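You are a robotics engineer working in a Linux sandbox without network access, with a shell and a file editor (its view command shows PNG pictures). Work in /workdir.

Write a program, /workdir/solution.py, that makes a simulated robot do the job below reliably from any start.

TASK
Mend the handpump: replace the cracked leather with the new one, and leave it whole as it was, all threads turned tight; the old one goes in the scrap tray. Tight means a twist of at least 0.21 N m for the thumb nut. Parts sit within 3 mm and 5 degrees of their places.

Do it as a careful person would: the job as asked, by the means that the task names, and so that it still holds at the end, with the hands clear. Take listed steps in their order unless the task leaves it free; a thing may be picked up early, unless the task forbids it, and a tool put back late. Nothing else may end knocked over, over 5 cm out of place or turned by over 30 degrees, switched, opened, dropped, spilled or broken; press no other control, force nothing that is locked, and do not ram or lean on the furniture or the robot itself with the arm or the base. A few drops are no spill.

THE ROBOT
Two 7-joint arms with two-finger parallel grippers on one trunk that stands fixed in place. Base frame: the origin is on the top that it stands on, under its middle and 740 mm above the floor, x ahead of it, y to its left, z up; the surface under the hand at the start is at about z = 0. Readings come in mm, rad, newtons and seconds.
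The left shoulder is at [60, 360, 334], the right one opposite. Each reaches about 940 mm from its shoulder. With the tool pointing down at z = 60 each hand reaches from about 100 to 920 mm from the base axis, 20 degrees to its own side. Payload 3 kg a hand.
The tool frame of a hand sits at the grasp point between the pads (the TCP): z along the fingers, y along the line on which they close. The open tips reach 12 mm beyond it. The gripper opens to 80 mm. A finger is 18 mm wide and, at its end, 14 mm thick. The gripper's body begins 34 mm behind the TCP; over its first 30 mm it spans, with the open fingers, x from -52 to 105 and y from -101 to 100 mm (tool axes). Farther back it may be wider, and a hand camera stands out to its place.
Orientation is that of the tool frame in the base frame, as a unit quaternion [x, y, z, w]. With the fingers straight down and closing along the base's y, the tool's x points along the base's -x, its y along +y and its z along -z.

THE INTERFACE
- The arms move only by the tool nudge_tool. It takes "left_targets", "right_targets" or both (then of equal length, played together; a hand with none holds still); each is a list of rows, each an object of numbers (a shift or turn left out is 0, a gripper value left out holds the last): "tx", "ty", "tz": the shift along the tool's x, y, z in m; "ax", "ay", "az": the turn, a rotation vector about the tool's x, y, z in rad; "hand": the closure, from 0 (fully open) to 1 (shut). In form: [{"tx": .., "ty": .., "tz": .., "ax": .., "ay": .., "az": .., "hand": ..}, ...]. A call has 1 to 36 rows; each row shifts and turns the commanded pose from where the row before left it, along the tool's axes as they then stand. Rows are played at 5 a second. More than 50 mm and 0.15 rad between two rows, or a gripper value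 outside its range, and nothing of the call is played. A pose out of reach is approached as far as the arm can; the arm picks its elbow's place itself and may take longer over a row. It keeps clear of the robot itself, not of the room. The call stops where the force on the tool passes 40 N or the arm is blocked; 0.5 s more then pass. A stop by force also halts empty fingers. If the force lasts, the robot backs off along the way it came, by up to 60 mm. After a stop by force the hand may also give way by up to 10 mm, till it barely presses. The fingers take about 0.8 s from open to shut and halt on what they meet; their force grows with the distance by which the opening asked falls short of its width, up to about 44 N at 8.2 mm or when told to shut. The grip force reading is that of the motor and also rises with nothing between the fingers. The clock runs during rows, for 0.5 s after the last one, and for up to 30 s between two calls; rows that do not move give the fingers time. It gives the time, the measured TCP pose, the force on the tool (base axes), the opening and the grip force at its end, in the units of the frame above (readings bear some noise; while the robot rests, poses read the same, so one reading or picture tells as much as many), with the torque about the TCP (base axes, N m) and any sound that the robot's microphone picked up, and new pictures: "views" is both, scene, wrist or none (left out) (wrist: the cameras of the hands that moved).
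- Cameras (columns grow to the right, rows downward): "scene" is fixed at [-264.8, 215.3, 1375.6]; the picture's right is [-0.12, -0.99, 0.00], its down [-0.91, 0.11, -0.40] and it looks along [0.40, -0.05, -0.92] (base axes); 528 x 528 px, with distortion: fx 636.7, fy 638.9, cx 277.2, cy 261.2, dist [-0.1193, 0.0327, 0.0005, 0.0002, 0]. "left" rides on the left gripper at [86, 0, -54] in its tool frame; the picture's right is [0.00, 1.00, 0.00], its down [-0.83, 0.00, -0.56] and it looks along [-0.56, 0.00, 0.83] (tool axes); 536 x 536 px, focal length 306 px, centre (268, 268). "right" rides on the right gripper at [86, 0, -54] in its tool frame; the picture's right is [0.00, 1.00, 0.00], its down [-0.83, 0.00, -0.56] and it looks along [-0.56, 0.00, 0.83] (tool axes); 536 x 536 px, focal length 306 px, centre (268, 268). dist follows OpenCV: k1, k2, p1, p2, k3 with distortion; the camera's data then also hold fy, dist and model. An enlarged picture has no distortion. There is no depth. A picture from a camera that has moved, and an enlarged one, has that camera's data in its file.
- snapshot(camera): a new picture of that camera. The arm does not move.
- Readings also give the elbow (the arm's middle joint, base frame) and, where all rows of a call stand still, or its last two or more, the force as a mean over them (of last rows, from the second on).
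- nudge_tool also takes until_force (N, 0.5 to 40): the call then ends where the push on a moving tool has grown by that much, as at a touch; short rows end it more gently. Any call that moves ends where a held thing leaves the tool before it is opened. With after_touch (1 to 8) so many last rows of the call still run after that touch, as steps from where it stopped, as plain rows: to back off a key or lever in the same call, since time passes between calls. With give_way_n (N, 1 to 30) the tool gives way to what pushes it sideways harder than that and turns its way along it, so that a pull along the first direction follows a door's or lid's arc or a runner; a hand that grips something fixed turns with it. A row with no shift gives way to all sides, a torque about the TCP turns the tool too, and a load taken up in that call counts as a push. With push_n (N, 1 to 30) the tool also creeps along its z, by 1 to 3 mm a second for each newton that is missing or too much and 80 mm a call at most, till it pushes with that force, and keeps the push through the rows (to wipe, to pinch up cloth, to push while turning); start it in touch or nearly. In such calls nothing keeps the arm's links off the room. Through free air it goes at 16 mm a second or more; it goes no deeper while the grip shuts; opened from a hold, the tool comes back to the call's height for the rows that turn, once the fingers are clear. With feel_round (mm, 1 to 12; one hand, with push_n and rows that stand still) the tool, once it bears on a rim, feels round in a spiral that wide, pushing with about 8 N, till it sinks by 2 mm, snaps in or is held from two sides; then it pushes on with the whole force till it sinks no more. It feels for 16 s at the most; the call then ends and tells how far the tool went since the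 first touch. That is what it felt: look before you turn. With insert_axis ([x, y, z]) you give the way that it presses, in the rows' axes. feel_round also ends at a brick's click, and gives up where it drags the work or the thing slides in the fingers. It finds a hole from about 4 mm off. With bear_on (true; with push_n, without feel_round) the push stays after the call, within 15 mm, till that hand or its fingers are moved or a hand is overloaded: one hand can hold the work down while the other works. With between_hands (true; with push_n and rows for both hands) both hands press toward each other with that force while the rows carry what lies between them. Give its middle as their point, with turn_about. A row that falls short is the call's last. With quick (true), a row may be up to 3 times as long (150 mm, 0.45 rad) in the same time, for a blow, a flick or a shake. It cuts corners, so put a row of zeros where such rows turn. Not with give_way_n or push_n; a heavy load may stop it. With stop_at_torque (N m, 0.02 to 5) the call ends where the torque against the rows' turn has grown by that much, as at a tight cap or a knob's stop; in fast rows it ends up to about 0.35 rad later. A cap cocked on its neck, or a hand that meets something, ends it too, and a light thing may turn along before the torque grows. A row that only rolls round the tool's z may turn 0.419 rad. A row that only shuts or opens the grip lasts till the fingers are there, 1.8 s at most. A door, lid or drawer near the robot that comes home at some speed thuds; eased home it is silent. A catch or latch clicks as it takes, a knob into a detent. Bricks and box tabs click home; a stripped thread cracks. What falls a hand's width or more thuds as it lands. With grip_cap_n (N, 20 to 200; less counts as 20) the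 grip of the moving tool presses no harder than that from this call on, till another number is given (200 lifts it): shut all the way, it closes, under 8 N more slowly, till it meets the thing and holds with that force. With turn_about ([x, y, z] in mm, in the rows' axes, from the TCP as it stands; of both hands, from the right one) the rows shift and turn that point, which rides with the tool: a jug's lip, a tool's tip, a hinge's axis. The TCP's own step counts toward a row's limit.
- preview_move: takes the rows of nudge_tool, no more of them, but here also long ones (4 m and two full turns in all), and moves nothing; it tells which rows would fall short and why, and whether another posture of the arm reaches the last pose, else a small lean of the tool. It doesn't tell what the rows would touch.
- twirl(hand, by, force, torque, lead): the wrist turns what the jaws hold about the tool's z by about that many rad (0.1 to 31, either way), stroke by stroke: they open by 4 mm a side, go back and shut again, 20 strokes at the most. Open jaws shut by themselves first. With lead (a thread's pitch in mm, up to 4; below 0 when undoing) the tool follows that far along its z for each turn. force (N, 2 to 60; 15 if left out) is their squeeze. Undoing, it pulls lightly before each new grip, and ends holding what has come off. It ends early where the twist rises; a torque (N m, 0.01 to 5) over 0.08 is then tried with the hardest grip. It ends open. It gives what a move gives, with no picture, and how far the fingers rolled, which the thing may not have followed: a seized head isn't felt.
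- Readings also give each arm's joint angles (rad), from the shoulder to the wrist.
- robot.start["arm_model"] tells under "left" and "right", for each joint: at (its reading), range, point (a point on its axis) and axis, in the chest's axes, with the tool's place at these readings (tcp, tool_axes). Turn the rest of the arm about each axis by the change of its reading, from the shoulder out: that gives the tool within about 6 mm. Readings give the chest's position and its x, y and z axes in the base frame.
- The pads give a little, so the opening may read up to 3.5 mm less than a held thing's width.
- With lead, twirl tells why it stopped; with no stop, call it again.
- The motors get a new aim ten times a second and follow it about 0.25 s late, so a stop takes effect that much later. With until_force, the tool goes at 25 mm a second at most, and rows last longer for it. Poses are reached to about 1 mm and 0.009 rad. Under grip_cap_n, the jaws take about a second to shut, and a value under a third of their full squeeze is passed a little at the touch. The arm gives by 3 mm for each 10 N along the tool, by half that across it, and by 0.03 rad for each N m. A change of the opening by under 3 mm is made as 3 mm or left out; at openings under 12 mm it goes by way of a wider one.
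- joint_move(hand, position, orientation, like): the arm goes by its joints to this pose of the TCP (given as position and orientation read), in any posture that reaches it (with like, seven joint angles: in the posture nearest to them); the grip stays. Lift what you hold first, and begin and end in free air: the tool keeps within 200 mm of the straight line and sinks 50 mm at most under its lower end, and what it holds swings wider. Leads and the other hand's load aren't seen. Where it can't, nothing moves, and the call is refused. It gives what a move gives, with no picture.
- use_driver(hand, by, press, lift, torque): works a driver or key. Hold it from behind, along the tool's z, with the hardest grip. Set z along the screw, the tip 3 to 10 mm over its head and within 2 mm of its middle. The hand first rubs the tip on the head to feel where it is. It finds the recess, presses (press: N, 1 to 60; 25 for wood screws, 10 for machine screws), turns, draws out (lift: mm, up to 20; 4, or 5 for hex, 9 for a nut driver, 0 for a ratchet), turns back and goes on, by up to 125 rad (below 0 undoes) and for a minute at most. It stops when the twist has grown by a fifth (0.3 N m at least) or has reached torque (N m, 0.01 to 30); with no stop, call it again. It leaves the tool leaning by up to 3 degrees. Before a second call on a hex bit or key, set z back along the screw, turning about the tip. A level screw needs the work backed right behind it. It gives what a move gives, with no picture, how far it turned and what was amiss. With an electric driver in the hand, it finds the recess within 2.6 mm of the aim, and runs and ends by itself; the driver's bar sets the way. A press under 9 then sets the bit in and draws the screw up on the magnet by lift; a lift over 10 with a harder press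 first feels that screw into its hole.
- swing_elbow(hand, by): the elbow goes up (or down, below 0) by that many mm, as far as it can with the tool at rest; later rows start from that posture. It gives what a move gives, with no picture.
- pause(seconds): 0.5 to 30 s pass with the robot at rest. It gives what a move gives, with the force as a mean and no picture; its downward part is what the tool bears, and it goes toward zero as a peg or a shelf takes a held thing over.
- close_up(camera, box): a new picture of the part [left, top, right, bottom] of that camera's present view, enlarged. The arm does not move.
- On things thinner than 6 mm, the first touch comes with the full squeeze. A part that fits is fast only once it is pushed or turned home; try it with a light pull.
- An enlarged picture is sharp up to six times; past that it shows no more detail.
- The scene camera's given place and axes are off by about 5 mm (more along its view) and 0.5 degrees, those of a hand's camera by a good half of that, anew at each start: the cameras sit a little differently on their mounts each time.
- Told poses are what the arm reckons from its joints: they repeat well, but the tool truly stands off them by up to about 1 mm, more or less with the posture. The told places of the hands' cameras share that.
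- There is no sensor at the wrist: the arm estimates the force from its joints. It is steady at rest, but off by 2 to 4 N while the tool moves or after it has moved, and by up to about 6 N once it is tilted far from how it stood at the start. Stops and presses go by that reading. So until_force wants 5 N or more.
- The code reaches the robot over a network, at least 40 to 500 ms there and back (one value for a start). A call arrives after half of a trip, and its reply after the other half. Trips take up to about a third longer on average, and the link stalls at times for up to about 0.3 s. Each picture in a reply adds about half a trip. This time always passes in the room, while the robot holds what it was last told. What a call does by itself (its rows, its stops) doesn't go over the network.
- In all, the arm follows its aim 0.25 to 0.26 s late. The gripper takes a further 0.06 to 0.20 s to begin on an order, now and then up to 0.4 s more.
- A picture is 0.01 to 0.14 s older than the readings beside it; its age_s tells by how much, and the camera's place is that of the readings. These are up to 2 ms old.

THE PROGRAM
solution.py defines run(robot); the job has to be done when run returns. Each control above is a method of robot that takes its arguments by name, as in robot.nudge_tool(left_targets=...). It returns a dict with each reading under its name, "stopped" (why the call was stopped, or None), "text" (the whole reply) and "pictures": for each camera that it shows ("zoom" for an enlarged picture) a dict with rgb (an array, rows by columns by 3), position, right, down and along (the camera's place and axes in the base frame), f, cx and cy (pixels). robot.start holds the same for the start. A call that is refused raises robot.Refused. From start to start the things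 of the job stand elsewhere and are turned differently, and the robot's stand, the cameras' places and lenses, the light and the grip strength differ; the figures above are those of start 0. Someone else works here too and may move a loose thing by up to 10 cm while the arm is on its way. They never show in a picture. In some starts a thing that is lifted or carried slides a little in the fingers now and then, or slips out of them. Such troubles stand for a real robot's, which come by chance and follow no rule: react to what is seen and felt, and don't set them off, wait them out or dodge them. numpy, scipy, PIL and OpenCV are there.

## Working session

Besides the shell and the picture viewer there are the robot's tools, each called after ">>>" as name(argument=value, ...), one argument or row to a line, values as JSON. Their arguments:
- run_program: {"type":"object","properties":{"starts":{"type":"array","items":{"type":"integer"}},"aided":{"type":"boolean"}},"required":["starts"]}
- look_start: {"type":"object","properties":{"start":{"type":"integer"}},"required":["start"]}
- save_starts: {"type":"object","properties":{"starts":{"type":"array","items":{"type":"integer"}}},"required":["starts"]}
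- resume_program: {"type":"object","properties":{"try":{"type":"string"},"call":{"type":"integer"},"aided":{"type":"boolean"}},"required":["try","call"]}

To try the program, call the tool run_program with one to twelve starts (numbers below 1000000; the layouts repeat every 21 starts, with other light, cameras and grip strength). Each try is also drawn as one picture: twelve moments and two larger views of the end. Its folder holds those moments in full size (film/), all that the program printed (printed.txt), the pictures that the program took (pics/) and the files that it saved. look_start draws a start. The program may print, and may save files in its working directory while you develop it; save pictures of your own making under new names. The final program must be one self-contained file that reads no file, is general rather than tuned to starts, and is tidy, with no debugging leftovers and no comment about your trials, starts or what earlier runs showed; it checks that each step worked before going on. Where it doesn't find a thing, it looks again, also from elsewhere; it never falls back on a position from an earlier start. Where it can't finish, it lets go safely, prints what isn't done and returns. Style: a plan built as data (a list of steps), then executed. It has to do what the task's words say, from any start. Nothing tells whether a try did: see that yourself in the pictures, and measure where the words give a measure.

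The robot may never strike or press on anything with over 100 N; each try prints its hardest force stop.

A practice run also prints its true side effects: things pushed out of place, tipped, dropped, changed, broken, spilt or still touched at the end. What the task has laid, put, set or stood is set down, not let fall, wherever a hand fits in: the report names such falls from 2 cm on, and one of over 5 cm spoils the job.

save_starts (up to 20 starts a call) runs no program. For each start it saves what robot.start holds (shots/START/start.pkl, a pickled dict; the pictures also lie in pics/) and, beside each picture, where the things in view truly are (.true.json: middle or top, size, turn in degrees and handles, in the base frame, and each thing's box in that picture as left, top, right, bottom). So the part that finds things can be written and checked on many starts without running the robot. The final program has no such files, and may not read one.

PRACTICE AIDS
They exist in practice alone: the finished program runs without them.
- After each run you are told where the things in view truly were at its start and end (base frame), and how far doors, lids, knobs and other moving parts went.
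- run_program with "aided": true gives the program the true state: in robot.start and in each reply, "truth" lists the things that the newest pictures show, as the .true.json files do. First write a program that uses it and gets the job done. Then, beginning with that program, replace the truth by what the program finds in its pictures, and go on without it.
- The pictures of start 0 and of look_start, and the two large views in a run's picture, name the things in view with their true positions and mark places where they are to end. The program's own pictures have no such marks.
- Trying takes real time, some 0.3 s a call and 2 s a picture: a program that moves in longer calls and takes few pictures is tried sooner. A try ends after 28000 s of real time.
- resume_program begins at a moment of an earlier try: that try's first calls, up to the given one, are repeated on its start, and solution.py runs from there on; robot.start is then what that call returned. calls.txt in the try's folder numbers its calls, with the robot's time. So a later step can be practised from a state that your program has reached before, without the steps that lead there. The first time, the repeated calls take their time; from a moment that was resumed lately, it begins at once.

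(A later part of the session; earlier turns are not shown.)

>>> resume_program(
  try="035_start119",
  call=587,
  aided=true,
)

```text
start 119: the program ran to its end; ended at 1582 s after 60 calls; force stops 0; side effects: rp nut1 is still touched; picture: runs/036_start119/film.png
truly, at the start (base frame, mm): new leather middle [116.0, -194.0, 11.0], turned 147.0 degrees; brass pump middle [197.0, 30.0, 156.0], turned -90.0 degrees; thumb nut middle [186.0, 92.0, 89.0], turned -90.0 degrees; thumb nut middle [186.0, -32.0, 89.0], turned -90.0 degrees; cracked leather middle [186.0, 30.0, 81.0], turned -90.0 degrees; pump leaflet middle [404.0, -298.0, 133.0], turned -87.0 degrees; scrap tray middle [339.0, 215.0, 16.0], turned -125.0 degrees
truly, at the end (base frame, mm): new leather middle [185.0, 30.0, 81.0], turned -89.0 degrees; brass pump middle [197.0, 31.0, 156.0], turned -89.0 degrees; thumb nut middle [186.0, 92.0, 89.0], turned -105.0 degrees; thumb nut middle [186.0, -32.0, 109.0], turned -100.0 degrees; cracked leather middle [340.0, 215.0, 15.0], turned -142.0 degrees; scrap top [339.0, 215.0, 4.0], turned -125.0 degrees; scrap tray middle [339.0, 215.0, 16.0], turned -125.0 degrees; pump leaflet middle [404.0, -298.0, 133.0], turned -87.0 degrees
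#610 (0, 0) [([186.0, -33.0, 110.0], -106.0, 0)] -> [0.3 0.2 0.9] [([186.0, -32.0, 97.0], -106.0, 0)] w 27.0
#610 ['stopped in row 3 (left hand): it sank and bears again, or is held from two sides; the commanded pose is now the measured one']
#616 (-3, 0) [([186.0, -29.0, 109.0], -106.0, 1)] -> [0.2 0.3 1.1] [([186.0, -32.0, 97.0], -105.0, 0)] w 27.0
#616 ['stopped in row 3 (left hand): it sank and bears again, or is held from two sides; the commanded pose is now the measured one']
#622 (0, 2) [([188.0, -32.0, 109.0], -105.0, 0)] -> [0.1 0.3 1.3] [([186.0, -32.0, 97.0], -105.0, 0)] w 27.0
#622 ['stopped in row 3 (left hand): it sank and bears again, or is held from two sides; the commanded pose is now the measured one']
#628 (1.5, 0) [([186.0, -33.0, 109.0], -105.0, 0)] -> [0.4 0.4 1.3] [([186.0, -32.0, 97.0], -105.0, 0)] w 27.0
#628 ['stopped in row 3 (left hand): it sank and bears again, or is held from two sides; the commanded pose is now the measured one']
#634 (-4.5, -2) [([184.0, -28.0, 109.0], -105.0, 0)] -> [0.2 0.7 1.6] [([186.0, -32.0, 97.0], -103.0, 0)] w 27.0
#634 ['stopped in row 3 (left hand): it sank and bears again, or is held from two sides; the commanded pose is now the measured one']
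#640 (2, 2) [([188.0, -34.0, 109.0], -103.0, 0)] -> [0.3 0.8 1.6] [([186.0, -32.0, 97.0], -103.0, 0)] w 27.0
#640 ['stopped in row 3 (left hand): it sank and bears again, or is held from two sides; the commanded pose is now the measured one']
#646 (-1.5, -3) [([183.0, -31.0, 109.0], -103.0, 0)] -> [0.3 1.  2. ] [([186.0, -32.0, 97.0], -101.0, 0)] w 27.0
#646 ['stopped in row 3 (left hand): it sank and bears again, or is held from two sides; the commanded pose is now the measured one']
er(arm, name, *self.ends)
    ~~~~~~~~~~~~^^^^^^^^^^^^^^^^^^^^^^^
  File "solution.py", line 1988, in g
    r = f(self, *a, **k)
  File "solution.py", line 1565, in deliver
    (self.thread_on if self.on_studs(name, goal.pose) else self.set_down)(arm, name, goal)
    ~~~~~~~~~~~~~~~~~~~~~~~~~~~~~~~~~~~~~~~~~~~~~~~~~~~~~~~~~~~~~~~~~~~~~^^^^^^^^^^^^^^^^^
  File "solution.py", line 1988, in g
    r = f(self, *a, **k)
  File "solution.py", line 1935, in thread_test
    raise SystemError
SystemError
```

```bash
cd /workdir && ls && wc -l src/* && cat src/h_*.py
```

```text
dev
pics
runs
shots
solution.py
src
start0
  189 src/a_geometry.py
   74 src/b_edges.py
  178 src/c_vision.py
  202 src/d_things.py
  340 src/e_arms.py
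  175 src/f_routes.py
  281 src/g_scene.py
  468 src/h_job.py
 1907 total


# ----------------------------------------------------------------------------------------- the job

PITCH, TURNS = 1.25, 6.
TIGHT, WANTED_TWIST = .21, .33
# The tilts, with their costs, from which a nut that is let go settles more nearly upright.
TIPPING = (5., 0.), (15., 0.), (26., 1.), (51., 3.), (105., 4.), (115., 5.)
FINGER_ROOM = 16.
ATTEMPTS = 10
LEEWAYS = 0., 0., 6., 6., 12., 12.


class Job(Scene):
    """The handling.  `busy` names the arm and the thing that it is at, `ends` the ends of its route,
    `held` the lifted thing's pose in the tool's frame, and `middle` the middle of the strokes at a nut."""

    def __init__(self, robot):
        super().__init__(robot)
        self.busy = self.ends = self.held = self.middle = None
        self.turns, self.twists, self.loose = {}, {}, set()
        self.trued = False

    # Picking up, carrying and setting down

    def takings(self, arm, name, hold, T, leeway):
        kind = THINGS[name][0]
        room = self.room(arm, hold.opening, name, (), leeway)
        with_thing = self.room(arm, hold.opening, name, placed(T, kind.solids), leeway)
        return room, takings(arm, room, with_thing, hold, grips_on(kind, hold, T))

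    def is_clear(self, arm, name, way):
        room = self.room(arm, self.hold(name).opening, name, (), max(LEEWAYS))
        return room.follow(arm.joints[None], np.array([way]))[1][0] > 0

    def arrive(self, arm, name, first, last, way):
        """Go to the first posture of a way, if there is a path back from its last; stay if the way is then in reach."""
        opening, blamed = self.hold(name).opening, way[-3]
        try:
            arm.go([opening])
            self.room(arm, opening, name).path(last, PARKED)
            blamed = way[2]
            self.travel(arm, first)
            arm.stance = stance_of(arm.aim, way[0][3])
            if self.is_clear(arm, name, way) and arm.reaches(way[1:]):
                return True
            blamed = way[-3 if arm.reaches(way[1:4]) else 2]
        except Trouble as why:
            print(why)
        arm.shunned.append(blamed)
        self.rest(PARKED)
        return False

    def routes(self, name, near, fars, leeway=0., wanted=1):
        """For each arm, the routes of a thing between the pose `near` and one of `fars`."""
        kind, hold = THINGS[name][0], hold_for(name, near)
        if hold is LEATHER_HOLD and self.on_studs(name, near):
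            hold = LEATHER_ON_STUDS
        self.rest(PARKED)
        return [find_routes(arm, *self.takings(arm, name, hold, near, leeway), kind, hold, fars, wanted) for arm in self.arms]

    def start_route(self, name, near, fars, inward=False):
        """Bring an arm to the gate of a route from `near` to one of `fars`, or back; returns the arm or None."""
        for leeway in LEEWAYS:
            options = [routes[0] for routes in self.routes(name, near, fars, leeway) if routes]
            for _, arm, *ends in sorted(options, key=lambda route: route.cost):
                self.ends = source, goal = ends[::-1] if inward else ends
                way = [source.gate, backed(source.grip, GATE - 15), source.grip, source.lifted, source.over,
                       source.via, goal.over, goal.grip, backed(goal.grip, GATE), goal.gate]
                if self.arrive(arm, name, source.posture, goal.posture, way):
                    return arm
        return None

    def reach_for(self, arm, name, T, planned):
        """From the gate, bring the open jaws round a thing; returns its pose in the tool's frame."""
        kind, hold, seen = THINGS[name][0], self.hold(name), self.at[name]
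        found = self.examine([arm], name, seen, 1.4)
        if found.share < FOUND:
            self.lost.add(name)
            raise Trouble(f'the {name} is not where it was')
        self.note_pose(name, found.pose)
        if apart(found.pose, seen)[1] > 20:
            raise Trouble(f'the {name} lies otherwise than it seemed')
        aimed = found.pose @ inverse(seen) @ T
        if self.seated(name) and (kind is not NUT or name in self.felt):
            aimed = T @ level(0, -.7 * (kind is PUMP), 0)
        grip = stance_for(aimed, inverse(tool_pose(planned)) @ T, planned[3])
        self.busy = arm, name
        arm.go([backed(grip, GATE - 15)], grip_cap_n=hold.force)
        why = arm.move([grip], step=5., until_force=12.)
        if why not in (None, 'out of reach') or np.linalg.norm(arm.pose[:3, 3] - grip[:3]) > hold.tolerance:
            raise Trouble(f'the fingers do not get round the {name}')
        return inverse(arm.pose) @ aimed

    def has_hold(self, arm, name):
        low, high = self.hold(name).widths
        return low < arm.width < high

    def check_grip(self, arm, name):
        if not self.has_hold(arm, name):
            self.lost.add(name)
            raise Trouble(f'the jaws do not hold the {name}')

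    def pick_up(self, arm, name, source):
        held = self.reach_for(arm, name, source.pose, source.grip)
        arm.go([0., 0.])
        self.check_grip(arm, name)
        self.held, gripping = held, arm.stance
        if arm.feel(raised(gripping, min(self.hold(name).rise, 27)), 22. if name == 'pump' else 16., step=3.):
            arm.pause(1.)
            self.check_grip(arm, name)
            arm.lower(gripping, 0.)
            self.held = None
            self.loose.discard(name)
            raise Trouble(f'the {name} does not come free')
        arm.go([source.lifted], step=10.)

    def deliver(self, arm, name, source, goal):
        """From anywhere on a route, carry the held thing to its goal and put it down."""
        way = [source.lifted, source.over, source.via, goal.over, goal.lifted]
        passed = [(leg, s) for leg in range(1, len(way)) for s in between(way[leg - 1], way[leg], 5., 2.)]
        leg, s = min(passed, key=lambda item: sum(apart(tool_pose(item[1]), arm.aim)))
        arm.stance = stance_of(arm.aim, s[3])
        arm.go(way[leg:], step=18., swing=6.)
        self.look_at_held(arm, name)
        (self.thread_on if self.on_studs(name, goal.pose) else self.set_down)(arm, name, goal)

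    def look_at_held(self, arm, name):
        self.check_grip(arm, name)
        view = (THINGS[name][0] is NUT and arm.look(arm.pose[:3, 3], 42)) or arm.look()
        self.held = self.see_held(arm, name, self.held, view)
        return view

    def set_down(self, arm, name, goal):
        target = stance_for(goal.pose, self.held, goal.grip[3])
        if np.abs(target - goal.grip)[3:].max() > 8 and not self.is_clear(arm, name, [arm.stance, raised(target, 33), target]):
            target = goal.grip
        arm.go([raised(target, 33)], step=10.)
        if arm.lower(target, 8.) > (30 if name in self.dropped else 14):
            arm.go([goal.lifted], step=10.)
            raise Trouble(f'the {name} did not come to rest')
        self.check_grip(arm, name)
        self.laid(name, pose((arm.pose @ self.held - goal.pose)[:3, 3] * [1, 1, 0]) @ goal.pose)

    def thread_on(self, arm, name, goal):
        """Lower the held thing over the studs; where it meets them, look again and try a little to one side."""
        clear = STUD_TOP - SEATS[name][2, 3]
        rests = THREAD * (THINGS[name][0] is NUT)
        base = self.at['base']

        def over_seat(height, aside=(0, 0)):
            skew = np.degrees(narrowing(arm.width) * self.held[1, 0] * self.held[1, 1])
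            return stance_for(base @ level(*aside, height, skew) @ SEATS[name], self.held, goal.grip[3])
        for aside in ((0, 0), (0, 0), (1.2, 0), (-1.2, 0), (0, 1.2), (0, -1.2), (2.4, 0), (-2.4, 0)):
            arm.go([over_seat(clear + 6)], step=8.)
            view = self.look_at_held(arm, name)
            if not rests:
                base = self.see_base(arm, name, self.held, view)
            arm.go([over_seat(clear + 5, aside)] * 2, step=5.)
            height = rests + arm.lower(over_seat(rests, aside))
            if height < rests + 4:
                self.check_grip(arm, name)
                return self.laid(name, self.rests_on_studs(name))
            arm.go([raised(arm.stance, clear + 6 - height)], step=4.)
        arm.go([goal.lifted], step=10.)
        raise Trouble(f'the {name} does not go over the studs')

    def laid(self, name, T):
        self.at[name], self.held = T, None
        self.dropped.discard(name)
        if tilt_of(T) > ASKEW:
            self.lost.add(name)
            self.dropped.add(name)

    def let_go(self):
        """Open and draw back; from a thing that has slipped, level at first, so as not to hook it."""
        arm, name = self.busy
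        hold = self.hold(name)
        s = arm.stance if self.middle is None else np.r_[arm.stance[:3], self.middle[3:]]
        self.busy = self.held = self.middle = None
        opening = max(hold.opening, min(arm.width, hold.widths[1]) + 8)
        arm.go([opening, opening])
        arm.move([s, raised(backed(s, 30), -22. * (name in self.lost)), backed(s, GATE), gate_of(s, hold)], step=15.)

    def carry(self, name, near, fars, inward=False):
        """Carry a thing from `near` to one of `fars`, or the other way; tells whether an arm had a route."""
        arm = self.start_route(name, near, fars, inward)
        if arm:
            self.pick_up(arm, name, self.ends[0])
            self.deliver(arm, name, *self.ends)
            self.let_go()
        return bool(arm)

    def give_up(self, arm, name):
        """Note that a thing has to be searched for under the hand; if it still hangs in the jaws, lower it till it is borne."""
        self.at[name], self.held = level(*arm.pose[:2, 3], 0, yaw_of(arm.pose @ self.held)), None
        self.lost.add(name)
        self.dropped.add(name)
        if arm.width > 4:
            arm.move([raised(arm.stance, -arm.stance[2])], step=4., until_force=10.)
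            arm.forget_aim()

    def make_safe(self):
        """After a trouble: take what is lifted back, or else on to its goal, and draw the hand away."""
        if not self.busy:
            return
        arm, name = self.busy
        arm.shunned.append(arm.stance)
        ways = [1, -1]
        while self.held is not None:
            arm.pause(1.5)
            try:
                if ways and self.has_hold(arm, name):
                    self.deliver(arm, name, *self.ends[::ways.pop()])
                else:
                    self.give_up(arm, name)
            except Trouble as why:
                print(why)
        self.let_go()

    # The nuts

    def reach_nut(self, name):
        """Bring a hand round a nut on its stud: the arm, its stance over the seat, and half its stroke."""
        self.rest(PARKED)
        for leeway in LEEWAYS:
            options = [(taking, arm) for arm in self.arms for taking in self.takings(arm, name, NUT_TURNING, self.seat(name), leeway)[1][:1]]
            for (_, (_, s, half, _), posture, _), arm in sorted(options, key=lambda option: option[0].cost):
                way = [gate_of(s, NUT_TURNING), s] + [raised(swung(s, k * half), h) for k, h in ((-1, 0), (1, 0), (1, 11), (-1, 11))]
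                if self.arrive(arm, name, posture, posture, way):
                    self.reach_for(arm, name, self.at[name], raised(s, self.at[name][2, 3] - NUT_SEAT))
                    return arm, self.feel_centre(arm, name, half), half
        raise Trouble(f'neither arm has a way to turn the {name}')

    def feel_centre(self, arm, name, half):
        """Grip a nut on its stud from two sides; each grip draws the hand to the nut's middle."""
        s = self.middle = arm.stance
        lines = []
        for angle in (half, -half):
            arm.go([NUT_HOLD.opening, swung(s, angle), swung(s, angle), 0., 0.])
            self.check_grip(arm, name)
            lines.append([*arm.pose[:2, 1], arm.pose[:2, 1] @ arm.pose[:2, 3]])
        lines = np.array(lines)
        s = np.r_[np.linalg.solve(lines[:, :2], lines[:, 2]), NUT_SEAT + NUT_HOLD.height, s[3:]]
        self.note_stud(name, s)
        return s

    def on_thread(self, name, s, angle, press=0.):
        """The stance at an angle from s, at the height to which the nut has been turned."""
        return raised(swung(s, angle), np.clip(PITCH * self.turns[name], 0, THREAD) - press)

    def comes_up(self, arm, way):
        """Follow a way that ends gripping a nut, and pull lightly; tells whether the nut came along."""
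        pulled = raised(way[-1], 3.)
        arm.go([*way, pulled, pulled, pulled], swing=8.5)
        return arm.pose[2, 3] > way[-1][2] + 1.6

    def undo(self, name):
        """Turn a nut till it is off its thread, and leave it on the stud."""
        arm, s, half = self.reach_nut(name)
        self.turns.setdefault(name, 0.)
        way = [self.on_thread(name, s, -half)]
        while self.turns[name] < 2 * TURNS:
            self.turns[name] += half / 180
            end = self.on_thread(name, s, half)
            free = self.comes_up(arm, way + [0., end])
            self.check_grip(arm, name)
            self.at[name] = pose((end[2] - s[2]) * UP) @ self.seat(name)
            if free:
                self.turns[name], self.at[name] = TURNS, self.rests_on_studs(name)
                self.loose.add(name)
                arm.go([end])
                return self.let_go()
            way = [end, NUT_HOLD.opening] + [self.on_thread(name, s, -half)] * 2
        raise Trouble(f'the {name} does not come off')

    def stroke(self, arm, name, s, half):
        """Make a tightening stroke in short turns: the torques read, and whether the jaws were forced apart."""
        torques, widths = [], [arm.width]
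        for angle in np.linspace(half, -half, 7)[1:]:
            arm.go([self.on_thread(name, s, angle, .4)] * 3)
            torques.append(arm.read('wrist_torque')[2])
            widths.append(arm.width)
        return np.array(torques), (widths - np.minimum.accumulate(widths)).max() > .45

    def regrip(self, arm, name, s, half, *more):
        """Go back with open jaws to the beginning of a tightening stroke, grip, and go on as told."""
        arm.go([NUT_HOLD.opening] + [self.on_thread(name, s, half)] * 2 + [0., *more], swing=8.5)
        self.turns[name] -= half / 180
        self.check_grip(arm, name)

    def run_down(self, arm, name, s, half):
        """Press and turn a nut till its thread holds against a pull, then turn it to one turn above its seat."""
        for _ in range(int(270 / half)):
            self.regrip(arm, name, s, half, self.on_thread(name, s, half, 1.5), self.on_thread(name, s, -half, 1.8))
            end = self.on_thread(name, s, -half)
            loose = self.comes_up(arm, [end])
            arm.go([end])
            if not loose:
                break
            self.turns[name] = TURNS
        else:
            raise Trouble(f'the thread of the {name} does not catch')
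        while self.turns[name] > 1:
            self.regrip(arm, name, s, half, self.on_thread(name, s, -half, .7))
        self.at[name] = self.seat(name)

    def tighten(self, name):
        """Turn a nut till it has stood still in three strokes; undo it if that happens far above its seat.

        The torque reading alone is too rough to tell: the ribs of the nut have to force the jaws apart as well.
        """
        if not self.seated(name):
            return self.put_on(name)
        arm, s, half = self.reach_nut(name)
        self.run_down(arm, name, s, half)
        arm.go([NUT_HOLD.opening] + [self.on_thread(name, s, half)] * 2, swing=8.5)
        idle, stands = self.stroke(arm, name, s, half)[0].mean(), []
        while self.turns[name] > -4 and len(stands) < 3:
            self.regrip(arm, name, s, half)
            torques, forced = self.stroke(arm, name, s, half)
            if forced and torques.max() - idle > WANTED_TWIST:
                stands.append((self.turns[name], torques.max() - idle))
        self.turns[name] = 0.
        self.let_go()
        if len(stands) < 3:
            raise Trouble(f'the {name} does not come to a stand')
        if stands[0][0] > .4:
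            return self.undo(name)
        self.twists[name] = np.median([twist for _, twist in stands])

    # The steps

    def find_things(self, *names):
        for arm in self.arms:
            arm.calibrate()
        if 'base' not in self.at:
            self.survey(['handpump'])
            found = self.at.pop('handpump')
            self.at['base'] = best(self.examine(self.arms, 'handpump', found @ level(0, 0, 0, yaw)) for yaw in (0, 180)).pose
            for name in ('pump', 'cracked leather', 'right nut', 'left nut'):
                self.at[name] = self.seat(name)
        self.survey(names)

    def true_cameras(self):
        """Set both cameras by the base, whose place is known by touch."""
        for arm in self.arms:
            found = self.examine([arm], 'base', self.at['base'], 2.)
            if found.share > FOUND:
                arm.true_camera(apply(found.pose, 22 * UP), apply(self.at['base'], 22 * UP))
        self.trued = True

    def spots(self, name):
        """Free spots for a thing, off the lanes from the base to the tray and to what is yet to be fetched."""
        ends = {'tray', 'new leather', *self.dropped} - {name}
        lanes = [rod(self.at['base'][:3, 3] + UP, self.at[end][:3, 3] * [1, 1, 0], 1.)._replace(swell=60.) for end in ends]
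        return free_spots(THINGS[name][0], self.screens(name), lanes, self.at[name])

    def handy(self, name, spots, goal):
        """Those of the spots from where an arm can carry a thing to its goal."""
        routes = itertools.chain(*self.routes(name, goal, spots, wanted=60))
        return sorted(((route.far.pose, route.cost) for route in routes), key=lambda far: far[1])

    def choices(self, name, goal):
        """Lists of poses in which to lay a thing down, the best list first.  What is overturned is tipped back by stages."""
        kind, T, spots = THINGS[name][0], self.at[name], self.spots(name)
        if kind is NUT and tilt_of(T) > ASKEW:
            stages = [(lying(tilt), more) for tilt, more in TIPPING if tilt < max(tilt_of(T) - 20, 6)]
            yield [(spot @ lie, cost + more) for spot, cost in spots for lie, more in stages]
            yield [(spot @ lying(tilt_of(T)), cost) for spot, cost in spots]
        elif self.hold(name) is LEATHER_PINCH:
            for lie in pose(FINGER_ROOM * UP) @ edgewise(70), edgewise(90):
                yield [(spot @ lie, cost) for spot, cost in spots]
        else:
            if not self.seated(name):
                yield self.handy(name, spots, goal)
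            yield spots

    def lay_aside(self, name, goal=None):
        """Lay a thing on a free spot of the bench; if no arm has a way to it, move its nearest neighbour instead."""
        if THINGS[name][0] is NUT and self.seated(name) and name not in self.loose:
            return self.undo(name)
        distance = {other: apart(self.at[other], self.at[name])[0] for other in SEATS if other == name or self.at[other][2, 3] < 2}
        for thing in sorted((other for other in distance if distance[other] < 250), key=distance.get):
            choices = self.choices(thing, goal if thing == name and goal is not None else self.rests_on_studs(thing))
            if any(fars and self.carry(thing, self.at[thing], fars) for fars in choices):
                return None
        raise Trouble(f'neither arm has a way to carry the {name}')

    def scrap(self, name):
        T = self.at[name]
        fars = [(self.at['tray'] @ level(0, 0, TRAY_FLOOR, way + yaw), abs(yaw) / 30)
                for yaw in sorted(range(-24, 25, 6), key=abs) for way in (0, 180)]
        if self.hold(name) is LEATHER_PINCH or not self.carry(name, T, fars):
            self.lay_aside(name, fars[0][0])

    def put_on(self, name):
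        T = self.at[name]
        fars = [(T @ level(0, 0, 0, yaw), 0.) for yaw in (range(0, 360, 10) if THINGS[name][0] is NUT else [0])]
        if tilt_of(T) > ASKEW or not self.carry(name, self.rests_on_studs(name), fars, inward=True):
            self.lay_aside(name)

    # The checks

    def are_found(self, *names):
        return all(name in self.at and name not in self.lost for name in names)

    def are_trued(self):
        return self.trued

    def is_undone(self, name):
        return name in self.loose

    def is_aside(self, name):
        return self.at[name][2, 3] < 2 and tilt_of(self.at[name]) < ASKEW

    def is_in_tray(self, name):
        return (np.abs(apply(inverse(self.at['tray']) @ self.at[name], PLATE[0])) < [101, 56, 55]).all()

    def is_seated(self, name):
        return self.seated(name) and (THINGS[name][0] is NUT or apart(self.at[name], self.seat(name))[1] < 90)

    def is_tight(self, name):
        return self.twists.get(name, 0.) > TIGHT and self.seated(name)

    def perform(self, step):
        """Do a step, look at the outcome, and go on till its check holds."""
        for attempt in range(ATTEMPTS + 1):
            try:
                self.make_safe()
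                if attempt or self.lost or not self.at:
                    self.survey([name for name in self.at if name != 'base' and (name in step.things or not self.seated(name))])
                if step.check(self, *step.things):
                    return True
                if attempt < ATTEMPTS:
                    step.action(self, *step.things)
            except Trouble as why:
                print(f'{step.title}: {why}')
        return False


Step = namedtuple('Step', 'title action check things')
PLAN = [
    Step('find the things', Job.find_things, Job.are_found, ['tray', 'new leather', 'leaflet']),
    Step('undo the right nut', Job.undo, Job.is_undone, ['right nut']),
    Step('true the cameras', Job.true_cameras, Job.are_trued, []),
    Step('lay the right nut aside', Job.lay_aside, Job.is_aside, ['right nut']),
    Step('undo the left nut', Job.undo, Job.is_undone, ['left nut']),
    Step('lay the left nut aside', Job.lay_aside, Job.is_aside, ['left nut']),
    Step('lift off the pump', Job.lay_aside, Job.is_aside, ['pump']),
    Step('put the cracked leather in the scrap tray', Job.scrap, Job.is_in_tray, ['cracked leather']),
    Step('lay the new leather on the base', Job.put_on, Job.is_seated, ['new leather']),
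    Step('put the pump back', Job.put_on, Job.is_seated, ['pump']),
    Step('put the left nut on', Job.put_on, Job.is_seated, ['left nut']),
    Step('turn the left nut tight', Job.tighten, Job.is_tight, ['left nut']),
    Step('put the right nut on', Job.put_on, Job.is_seated, ['right nut']),
    Step('turn the right nut tight', Job.tighten, Job.is_tight, ['right nut']),
    Step('see that the cracked leather is still in the tray', Job.scrap, Job.is_in_tray, ['cracked leather']),
]


def run(robot):
    job = Job(robot)
    for number, step in enumerate(PLAN):
        if not job.perform(step):
            print('Not done:', '; '.join(later.title for later in PLAN[number:]))
            return
    print('Done. Twist in N m:', ', '.join(f'{name} {twist:.2f}' for name, twist in job.twists.items()))
```

```bash
cd /workdir && cat src/e_*.py && cat dev/x8.py && cat dev/build.py
```

```text
# ---------------------------------------------------------------------------------------- the arms

HAND_BALLS = np.array([(x, y, -46, 14) for x in (-10, 12) for y in np.linspace(-89, 89, 11)]
                      + [(0, y, z, 28) for y in np.linspace(-77, 77, 6) for z in (-62, -80)]
                      + [(x, y, z, 10) for x in (-44, -30) for y in (-10, 10) for z in (-50, -64)]
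                      + [(0, 0, -95, 38), (0, 0, -130, 53), (60, 0, -127, 33), (55, 0, -82, 18)]
                      + [(88, y, -54, 23) for y in (-6, 6)], float)
# The postures in which an arm overlooks the bench, and in which it is out of the other's way.
LOOKOUT = np.array([.15, -.66, -.13, 2.31, .26, 1.99, .03])
PARKED = np.array([0., -.66, 0., 1.72, 0., 2.15, 0.])
LINK_MARGIN, JOINT_MARGIN, FARTHEST_BACK = 8., .06, -1.35


def finger_balls(width):
    finger = (3, 7, 6, 7), (-3, 7, 6, 7), (0, 9, -3, 10), (0, 13, -13, 11), (0, 22, -27, 13)
    return np.array([(x, s * (width / 2 + y), z, r) for s in (1, -1) for x, y, z, r in finger])


class Chain:
    """The kinematics of one arm for many postures at once, with balls that cover its links."""

    def __init__(self, start, side):
        model, chest = start['arm_model'][side], np.array(start['chest position'])
        self.home = np.array(model['at'])
        self.low, self.high = np.array(model['range']).T
        self.low[1] = max(self.low[1], FARTHEST_BACK)
        self.points, self.axes = np.array(model['point']) + chest, unit(model['axis'])
        self.tool = pose(model['tcp'] + chest, Rotation.from_matrix(np.array(model['tool_axes']).T).as_matrix())
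        self.cross = np.array([np.cross(np.eye(3), a) for a in self.axes])
        shoulder, _, _, elbow, wrist, _, flange = self.points
        upper, down = unit(self.points[2] - shoulder), self.tool[:3, 2]
        fore = self.axes[4] * np.sign(self.axes[4] @ (wrist - elbow))
        aside = self.axes[5] * (1 if side == 'right' else -1)
        flange = flange + down * ((wrist - flange) @ down)
        balls = [(0, shoulder + k * self.axes[1], 58) for k in (-70, 0, 70)]
        balls += [(link, shoulder + k * upper, 60) for link, k in ((1, 110), (1, 170), (2, 220), (2, 265))]
        balls += [(2, elbow + k * self.axes[3], 57) for k in (-55, 0, 55)]
        balls += [(3, wrist - k * fore, 58) for k in (320, 280, 230)]
        balls += [(4, wrist - k * fore + off * aside, r) for k, off, r in
                  ((185, 40, 48), (140, 75, 34), (100, 82, 34), (55, 82, 40), (0, 80, 50), (0, 35, 50))]
        balls += [(5, wrist - 5 * aside, 50), (5, (wrist + flange) / 2, 48)]
        balls += [(5, flange + k * down, 48) for k in (-35, 0, 35)]
        self.link, self.centres, self.radii = (np.array(part) for part in zip(*balls))

    def links(self, Q):
        change = (np.atleast_2d(Q) - self.home)[..., None, None]
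        own = np.eye(3) + np.sin(change) * self.cross + (1 - np.cos(change)) * (self.cross @ self.cross)
        turns, shifts = [np.tile(np.eye(3), (len(own), 1, 1))], [np.zeros((len(own), 3))]
        for i in range(7):
            turns.append(turns[-1] @ own[:, i])
            shifts.append(shifts[-1] + (turns[-2] - turns[-1]) @ self.points[i])
        return np.stack(turns[1:], 1), np.stack(shifts[1:], 1)

    def shape(self, Q):
        """The poses of the tool and the centres of the links' balls."""
        turns, shifts = self.links(Q)
        last = np.tile(np.eye(4), (len(turns), 1, 1))
        last[:, :3, :3], last[:, :3, 3] = turns[:, 6], shifts[:, 6]
        return last @ self.tool, np.einsum('nbij,bj->nbi', turns[:, self.link], self.centres) + shifts[:, self.link]

    def solve(self, Q, T, rounds):
        """The least changes of the postures Q that reach the poses T, and which of them arrive."""
        for done in range(rounds + 1):
            turns, shifts = self.links(Q)
            place = turns[:, 6] @ self.tool[:3, 3] + shifts[:, 6]
            twist = T[..., :3, :3] @ (turns[:, 6] @ self.tool[:3, :3]).transpose(0, 2, 1)
            error = np.c_[(T[..., :3, 3] - place) / 250, Rotation.from_matrix(twist).as_rotvec()]
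            if done == rounds:
                return Q, np.linalg.norm(error, axis=1) < 2e-3
            axes = np.einsum('nkij,kj->nki', turns, self.axes)
            levers = place[:, None] - np.einsum('nkij,kj->nki', turns, self.points) - shifts
            columns = np.concatenate([np.cross(axes, levers) / 250, axes], 2)
            step = (columns @ np.linalg.solve(columns.transpose(0, 2, 1) @ columns + 1e-4 * np.eye(6), error[..., None]))[..., 0]
            step /= np.maximum(1, 2 * np.abs(step).max(1, keepdims=True))
            Q = np.clip(Q + step, self.low + (rounds > 5) * .2, self.high - (rounds > 5) * .2)

    def solids(self, q):
        (tool,), (centres,) = self.shape(q)
        hand = placed(tool, [block((-55, -102, -150), (110, 102, 12), 40.)])
        return hand + [ball(c, r) for c, r in zip(centres, self.radii)]


class Room:
    """What one arm, with its jaws at some opening, has to keep clear of."""

    def __init__(self, chain, solids, opening, leeway):
        self.chain = chain
        self.solids, self.foot = Solids(solids), Solids(foot_fence(chain.points[0, 1], leeway))
        self.hand = np.r_[HAND_BALLS, finger_balls(opening)]
        self.pads = self.hand[:, 2] > -5

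    def hand_gaps(self, T):
        gaps = self.solids.distance(riding(T, self.hand)) - self.hand[:, 3]
        return np.c_[gaps[:, self.pads].min(1), gaps[:, ~self.pads].min(1)]

    def hand_fits(self, stances):
        return self.hand_gaps(tool_pose(stances)).min(1) > 0

    def gaps(self, Q, load=None):
        """Per posture, the clearances of pads, hand, links, own foot, own body, each joint and the load's balls."""
        chain = self.chain
        T, centres = chain.shape(Q)
        near, moving, far = chain.link <= 1, chain.link >= 1, chain.link >= 4
        outer = np.concatenate([centres[:, far], riding(T, self.hand)], 1), np.r_[chain.radii[far], self.hand[:, 3]]
        gaps = [*self.hand_gaps(T).T, self.solids.distance(centres[:, moving]) - chain.radii[moving] - LINK_MARGIN,
                self.foot.distance(outer[0]) - outer[1],
                np.linalg.norm(outer[0][:, :, None] - centres[:, None, near], axis=3) - outer[1][:, None] - chain.radii[near],
                *(100 * (np.minimum(Q - chain.low, chain.high - Q) - JOINT_MARGIN)).T]
        if load is not None:
            spots = riding(T, load)
            gaps += [np.minimum(self.solids.distance(spots), self.foot.distance(spots) + 12) - load[..., 3],
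                     np.linalg.norm(spots[:, :, None] - centres[:, None], axis=3) - load[..., 3:] - chain.radii]
        return np.array([g.reshape(len(T), -1).min(1) for g in gaps]).T

    def gap(self, Q, load=None):
        """The least clearance in each posture; the pads have to come close to things, so theirs counts fourfold."""
        gaps = self.gaps(Q, load)
        return np.minimum(4 * gaps[:, 0], gaps[:, 1:].min(1))

    def freest(self, Q):
        return Q[np.minimum(self.gaps(Q).min(1), 60).argmax()]

    def postures(self, stances, tries):
        """Clear postures that reach the stances, and the index of the stance of each."""
        index = np.repeat(np.arange(len(stances)), tries)
        seeds = RANDOM.uniform(self.chain.low, self.chain.high, (len(index), 7))
        seeds[::2, :6] = LOOKOUT[:6] + RANDOM.normal(0, .6, seeds[::2, :6].shape)
        Q, arrived = self.chain.solve(seeds, tool_pose(stances[index]), 24)
        if arrived.any():
            arrived[arrived] = self.gap(Q[arrived]) > 0
        return Q[arrived], index[arrived]

    def follow(self, Q, ways, loads=None):
        """Track each way from its posture as the arm would: the last postures and the least clearances."""
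        Q, gap = Q.copy(), np.full(len(Q), 50.)
        for leg in range(ways.shape[1] - 1):
            for stances in between(ways[:, leg], ways[:, leg + 1], 25., 10.) if len(Q) else ():
                live = np.flatnonzero(gap > 0)
                if len(live):
                    after, arrived = self.chain.solve(Q[live], tool_pose(stances[live]), 3)
                    smooth = arrived & (np.abs(after - Q[live]).max(1) < .4)
                    room = self.gap(after, None if loads is None else loads[live])
                    Q[live], gap[live] = after, np.where(smooth, np.minimum(gap[live], room), -1.)
        return Q, gap

    def path(self, start, goal):
        """Postures from start to goal, between which the arm can go by its joints."""
        ends = np.array([start, goal])
        least, wanted = self.gaps(ends) - 1.5, np.array([1, 1, 1.3, .7, .7] + 7 * [.8])

        def line(a, b):
            return np.linspace(a, b, 2 + int(np.abs(b - a).max() / .02))[1:]

        def clear(Q):
            away = np.abs(Q[:, None] - ends).max(2, keepdims=True)
            return (self.gaps(Q) >= np.minimum((least + 2 * margin * wanted * away).min(1), margin * wanted)).all(1)

        def grow(tree, towards):
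            branch = min(tree, key=lambda nodes: np.linalg.norm(nodes[-1] - towards))
            whole = line(branch[-1], towards)
            for Q in np.array_split(whole, 1 + len(whole) // 15):
                free = clear(Q).cumprod().sum()
                if free > 3 or free == len(Q):
                    branch = branch + [Q[-1 if free == len(Q) else free - 3]]
                    tree.append(branch)
                if free < len(Q):
                    return branch, False
            return branch, True

        trees = [[start]], [[goal]]
        for count, margin in enumerate(np.linspace(32., 8., 1200)):
            tree = trees[count % 2]
            centres = start + RANDOM.random() * (goal - start), PARKED, *[tree[i][-1] for i in RANDOM.integers(len(tree), size=3)]
            samples = centres[count % 5] + RANDOM.normal(0, RANDOM.uniform(.1, .6), (12, 7))
            grown, _ = grow(tree, self.freest(samples) if count else goal)
            joined, met = grow(trees[1 - count % 2], grown[-1])
            if met:
                nodes = (grown + joined[::-1])[::-1 if count % 2 else 1]
                kept = [0]
                while kept[-1] < len(nodes) - 1:
                    kept.append(next((j for j in range(len(nodes) - 1, kept[-1] + 1, -1)
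                                      if clear(line(nodes[kept[-1]], nodes[j])).all()), kept[-1] + 1))
                return [nodes[i] for i in kept]
        raise Trouble('there is no clear path for the arm')


class Arm:
    """One arm with its camera.  `aim` is the commanded pose, from which the rows of a move count,
    and `shunned` holds the stances at which something went wrong."""

    def __init__(self, robot, side):
        self.robot, self.side, self.reading = robot, side, robot.start
        self.chain = Chain(robot.start, side)
        self.aim, self.stance, self.shunned = self.pose, stance_of(self.pose), []
        self.mount = inverse(self.pose) @ told_camera(robot.start['pictures'][side])

    def read(self, name):
        return np.array(self.reading[f'{self.side}_{name}'], float)

    @property
    def pose(self):
        return pose(self.read('position'), Rotation.from_quat(self.read('orientation')).as_matrix())

    @property
    def joints(self):
        return self.read('joint angles')

    @property
    def width(self):
        return float(self.read('gripper_width'))

    def dislike(self, stances):
        """An extra cost for stances like the shunned ones."""
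        off = stances[..., None, :] - np.reshape(self.shunned, (-1, 6))
        off[..., 3] = wrap(off[..., 3])
        return 3 * np.exp(-((off / [40, 40, 40, 25, 25, 25]) ** 2).sum(-1)).sum(-1)

    def forget_aim(self):
        self.aim, self.stance = self.pose, stance_of(self.pose, self.stance[3])

    def ask(self, control, **arguments):
        try:
            return getattr(self.robot, control)(**arguments)
        except self.robot.Refused as why:
            raise Trouble(f'{control} was refused: {why}') from None

    def pause(self, seconds=.5):
        self.reading = self.ask('pause', seconds=seconds)

    def rows(self, way, step, swing):
        """The rows for a way: stances to pass, and numbers, which are openings of the jaws.

        The robot keeps four decimals of a row, so each row makes up for the rounding of the last.
        """
        rows, aim, at = [], self.aim, self.stance
        for item in way:
            if np.isscalar(item):
                rows.append({'hand': float(np.clip(1 - item / 80, 0, 1))})
                continue
            for at in between(at, item, step, swing):
                change = inverse(aim) @ tool_pose(at)
                values = np.r_[change[:3, 3] / 1000, Rotation.from_matrix(change[:3, :3]).as_rotvec()].round(4)
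                aim = aim @ pose(1000 * values[:3], Rotation.from_rotvec(values[3:]).as_matrix())
                rows.append(dict(zip(('tx', 'ty', 'tz', 'ax', 'ay', 'az'), values.tolist())))
        return rows, aim, at

    def move(self, way, step=25., swing=8., **options):
        """Follow a way; tells why the arm stopped short of its end, if it did."""
        rows, self.aim, self.stance = self.rows(way, step, swing)
        for first in range(0, len(rows), 36):
            self.reading = self.ask('nudge_tool', **{f'{self.side}_targets': rows[first:first + 36]}, **options)
            why = self.reading['stopped'] or ('out of reach' in self.reading['text'] and 'out of reach')
            if why:
                self.forget_aim()
                return why
        return None

    def go(self, way, **options):
        why = self.move(way, **options)
        if why:
            raise Trouble(f'the {self.side} arm stopped: {why}')

    def feel(self, target, force, step=2.):
        """Go straight and slowly towards a stance; tells whether something was met on the way."""
        line, aimed = unit((target - self.stance)[:3]), target
        why = self.move([target], step=step, until_force=force)
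        if why and 'was asked' not in why:
            raise Trouble(f'the {self.side} arm stopped: {why}')
        if why:
            self.stance = shifted(aimed, line * (line @ (self.pose[:3, 3] - aimed[:3])))
            self.aim = tool_pose(self.stance)
        return bool(why)

    def lower(self, target, depth=5.):
        """Feel down to a stance and a little beyond; tells how far above it something bore the hand."""
        for force in (8., 13.):
            if not self.feel(raised(target, -depth), force) or self.pose[2, 3] < target[2] + 3:
                break
        return self.pose[2, 3] - target[2]

    def reaches(self, way):
        rows = self.rows(way, 200., 30.)[0][:36]
        return 'every row is in reach' in self.ask('preview_move', **{f'{self.side}_targets': rows})['text']

    def travel(self, path):
        """Go by the joints through postures, in hops short enough to be made as they are planned.

        Tells whether the tool arrived; the robot may decline a hop, or end it in a posture of its own.
        """
        planned = path[0]
        for a, b in zip(path, path[1:]):
            tools = self.chain.shape(np.linspace(a, b, 20))[0]
            length = np.linalg.norm(np.diff(tools[:, :3, 3], axis=0), axis=1).sum()
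            for q in np.linspace(a, b, 2 + int(max(length / 280, np.abs(b - a).max() / 1.3)))[1:]:
                if np.abs(self.joints - planned).max() > .12:
                    return False
                T, planned = self.chain.shape(q)[0][0], q
                try:
                    self.reading = self.ask('joint_move', hand=self.side, position=T[:3, 3].tolist(), like=q.tolist(),
                                            orientation=Rotation.from_matrix(T[:3, :3]).as_quat().tolist())
                except Trouble:
                    return False
                self.aim, self.stance = T, stance_of(T)
                if self.reading['stopped']:
                    self.forget_aim()
                    raise Trouble(f"the {self.side} arm stopped: {self.reading['stopped']}")
        return True

    def look(self, centre=None, radius=0.):
        """A view of all that the camera sees, or an enlarged one of a ball; None if that is out of sight."""
        if centre is None:
            picture = self.ask('snapshot', camera=self.side)['pictures'][self.side]
        else:
            whole = self.robot.start['pictures'][self.side]
            x, y, depth = apply(inverse(self.pose @ self.mount), centre)
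            size = whole['rgb'].shape[0]
            middle = np.array([whole['cx'], whole['cy']]) + whole['f'] * np.array([x, y]) / max(depth, 1.)
            if middle.min() < 0 or middle.max() > size:
                return None
            half = int(np.clip(whole['f'] * radius * np.linalg.norm([x, y, depth]) / depth ** 2, size / 12, size / 2))
            corner = np.clip(middle - half, 0, size - 2 * half).astype(int)
            picture = self.ask('close_up', camera=self.side, box=[*corner.tolist(), *(corner + 2 * half).tolist()])['pictures']['zoom']
        return View(picture, self.pose @ self.mount, placed(self.pose, hand_solids(self.width)))

    def calibrate(self):
        """Find how the camera truly sits, from where it sees the open fingers."""
        self.go([80., 80.])
        view = self.look()
        view.screens = []
        found = fit([view], Kind(finger_edges(80.)), self.pose, (10, 10, 10, 0, 0, 0), (3, 3, 3, .3, .3, .3))
        if found.share < .7:
            raise Trouble(f'the {self.side} camera does not see its fingers')
        self.mount = inverse(found.pose) @ view.camera

    def true_camera(self, seen, true):
        """Turn the camera about the TCP, so that it sees a far point where that truly is."""
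        seen, true = apply(inverse(self.pose), [seen, true])
        self.mount = pose(axes=Rotation.align_vectors([true], [seen])[0].as_matrix()) @ self.mount

def thread_test(self, arm, name, goal):
    clear = STUD_TOP - SEATS[name][2, 3]
    rests = THREAD * (THINGS[name][0] is NUT)
    base = self.at['base']
    def over_seat(height, aside=(0, 0)):
        skew = np.degrees(narrowing(arm.width) * self.held[1, 0] * self.held[1, 1])
        return stance_for(base @ level(*aside, height, skew) @ SEATS[name], self.held, goal.grip[3])
    def truth():
        r = arm.robot.snapshot(camera=arm.side)
        t = [t for t in r['truth'] if 'centre' in t and t['name'][:3] == {'r': 'thu', 'l': 'thu', 'n': 'new', 'p': 'bra'}[name[0]]]
        return [(x['centre'], x['yaw'], x.get('tilt')) for x in t if np.linalg.norm(np.array(x['centre'][:2]) - arm.pose[:2, 3]) < 25]
    for aside in ((0, 0), (-3, 0), (0, 2), (1.5, 0), (-4.5, -2), (2, 2), (-1.5, -3)):
        arm.go([over_seat(clear + 5, aside)] * 2, step=5.)
        before = truth()
        arm.go([over_seat(clear + 1.5, aside)] * 2, step=5.)
        axis = (arm.aim[:3, :3].T @ -UP).round(4).tolist()
        arm.reading = arm.ask('nudge_tool', **{f'{arm.side}_targets': [{}] * 3}, push_n=PUSH, feel_round=4., insert_axis=axis)
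        arm.forget_aim()
        print(aside, before, '->', (arm.pose[:3, 3] - over_seat(rests)[:3]).round(1), truth(), 'w', arm.width)
        print([l for l in arm.reading['text'].split('\n') if 'fe' in l or 'stop' in l][:1])
        LOG(arm.reading['text'][:600])
        arm.go([raised(arm.stance, over_seat(clear + 5)[2] - arm.stance[2])], step=3.)
    raise SystemError
PUSH = 8.
Job.thread_on = thread_test
import sys,glob,base64
# usage: build.py final | dev [state.pkl|-] [steps]
src=''.join(open(f).read() for f in sorted(glob.glob('/workdir/src/*.py')))
if sys.argv[1]!='final':
    res=base64.b64encode(open(sys.argv[2],'rb').read()).decode() if len(sys.argv)>2 and sys.argv[2]!='-' else None
    steps=eval(sys.argv[3]) if len(sys.argv)>3 else None
    src+="\nRESUME=%r\nSTEPS=%r\nTRACE='examine seek see_held start_route arrive reach_nut reach_for set_down thread_on feel_centre look_around still_there deliver'.split()\n"%(res,steps)
    if len(sys.argv)>4: src+=open(sys.argv[4]).read()
    src+=open('/workdir/dev/harness.py').read()
open('/workdir/solution.py','w').write(src); compile(src,'s','exec'); print(len(src.split('\n')),'lines')
```

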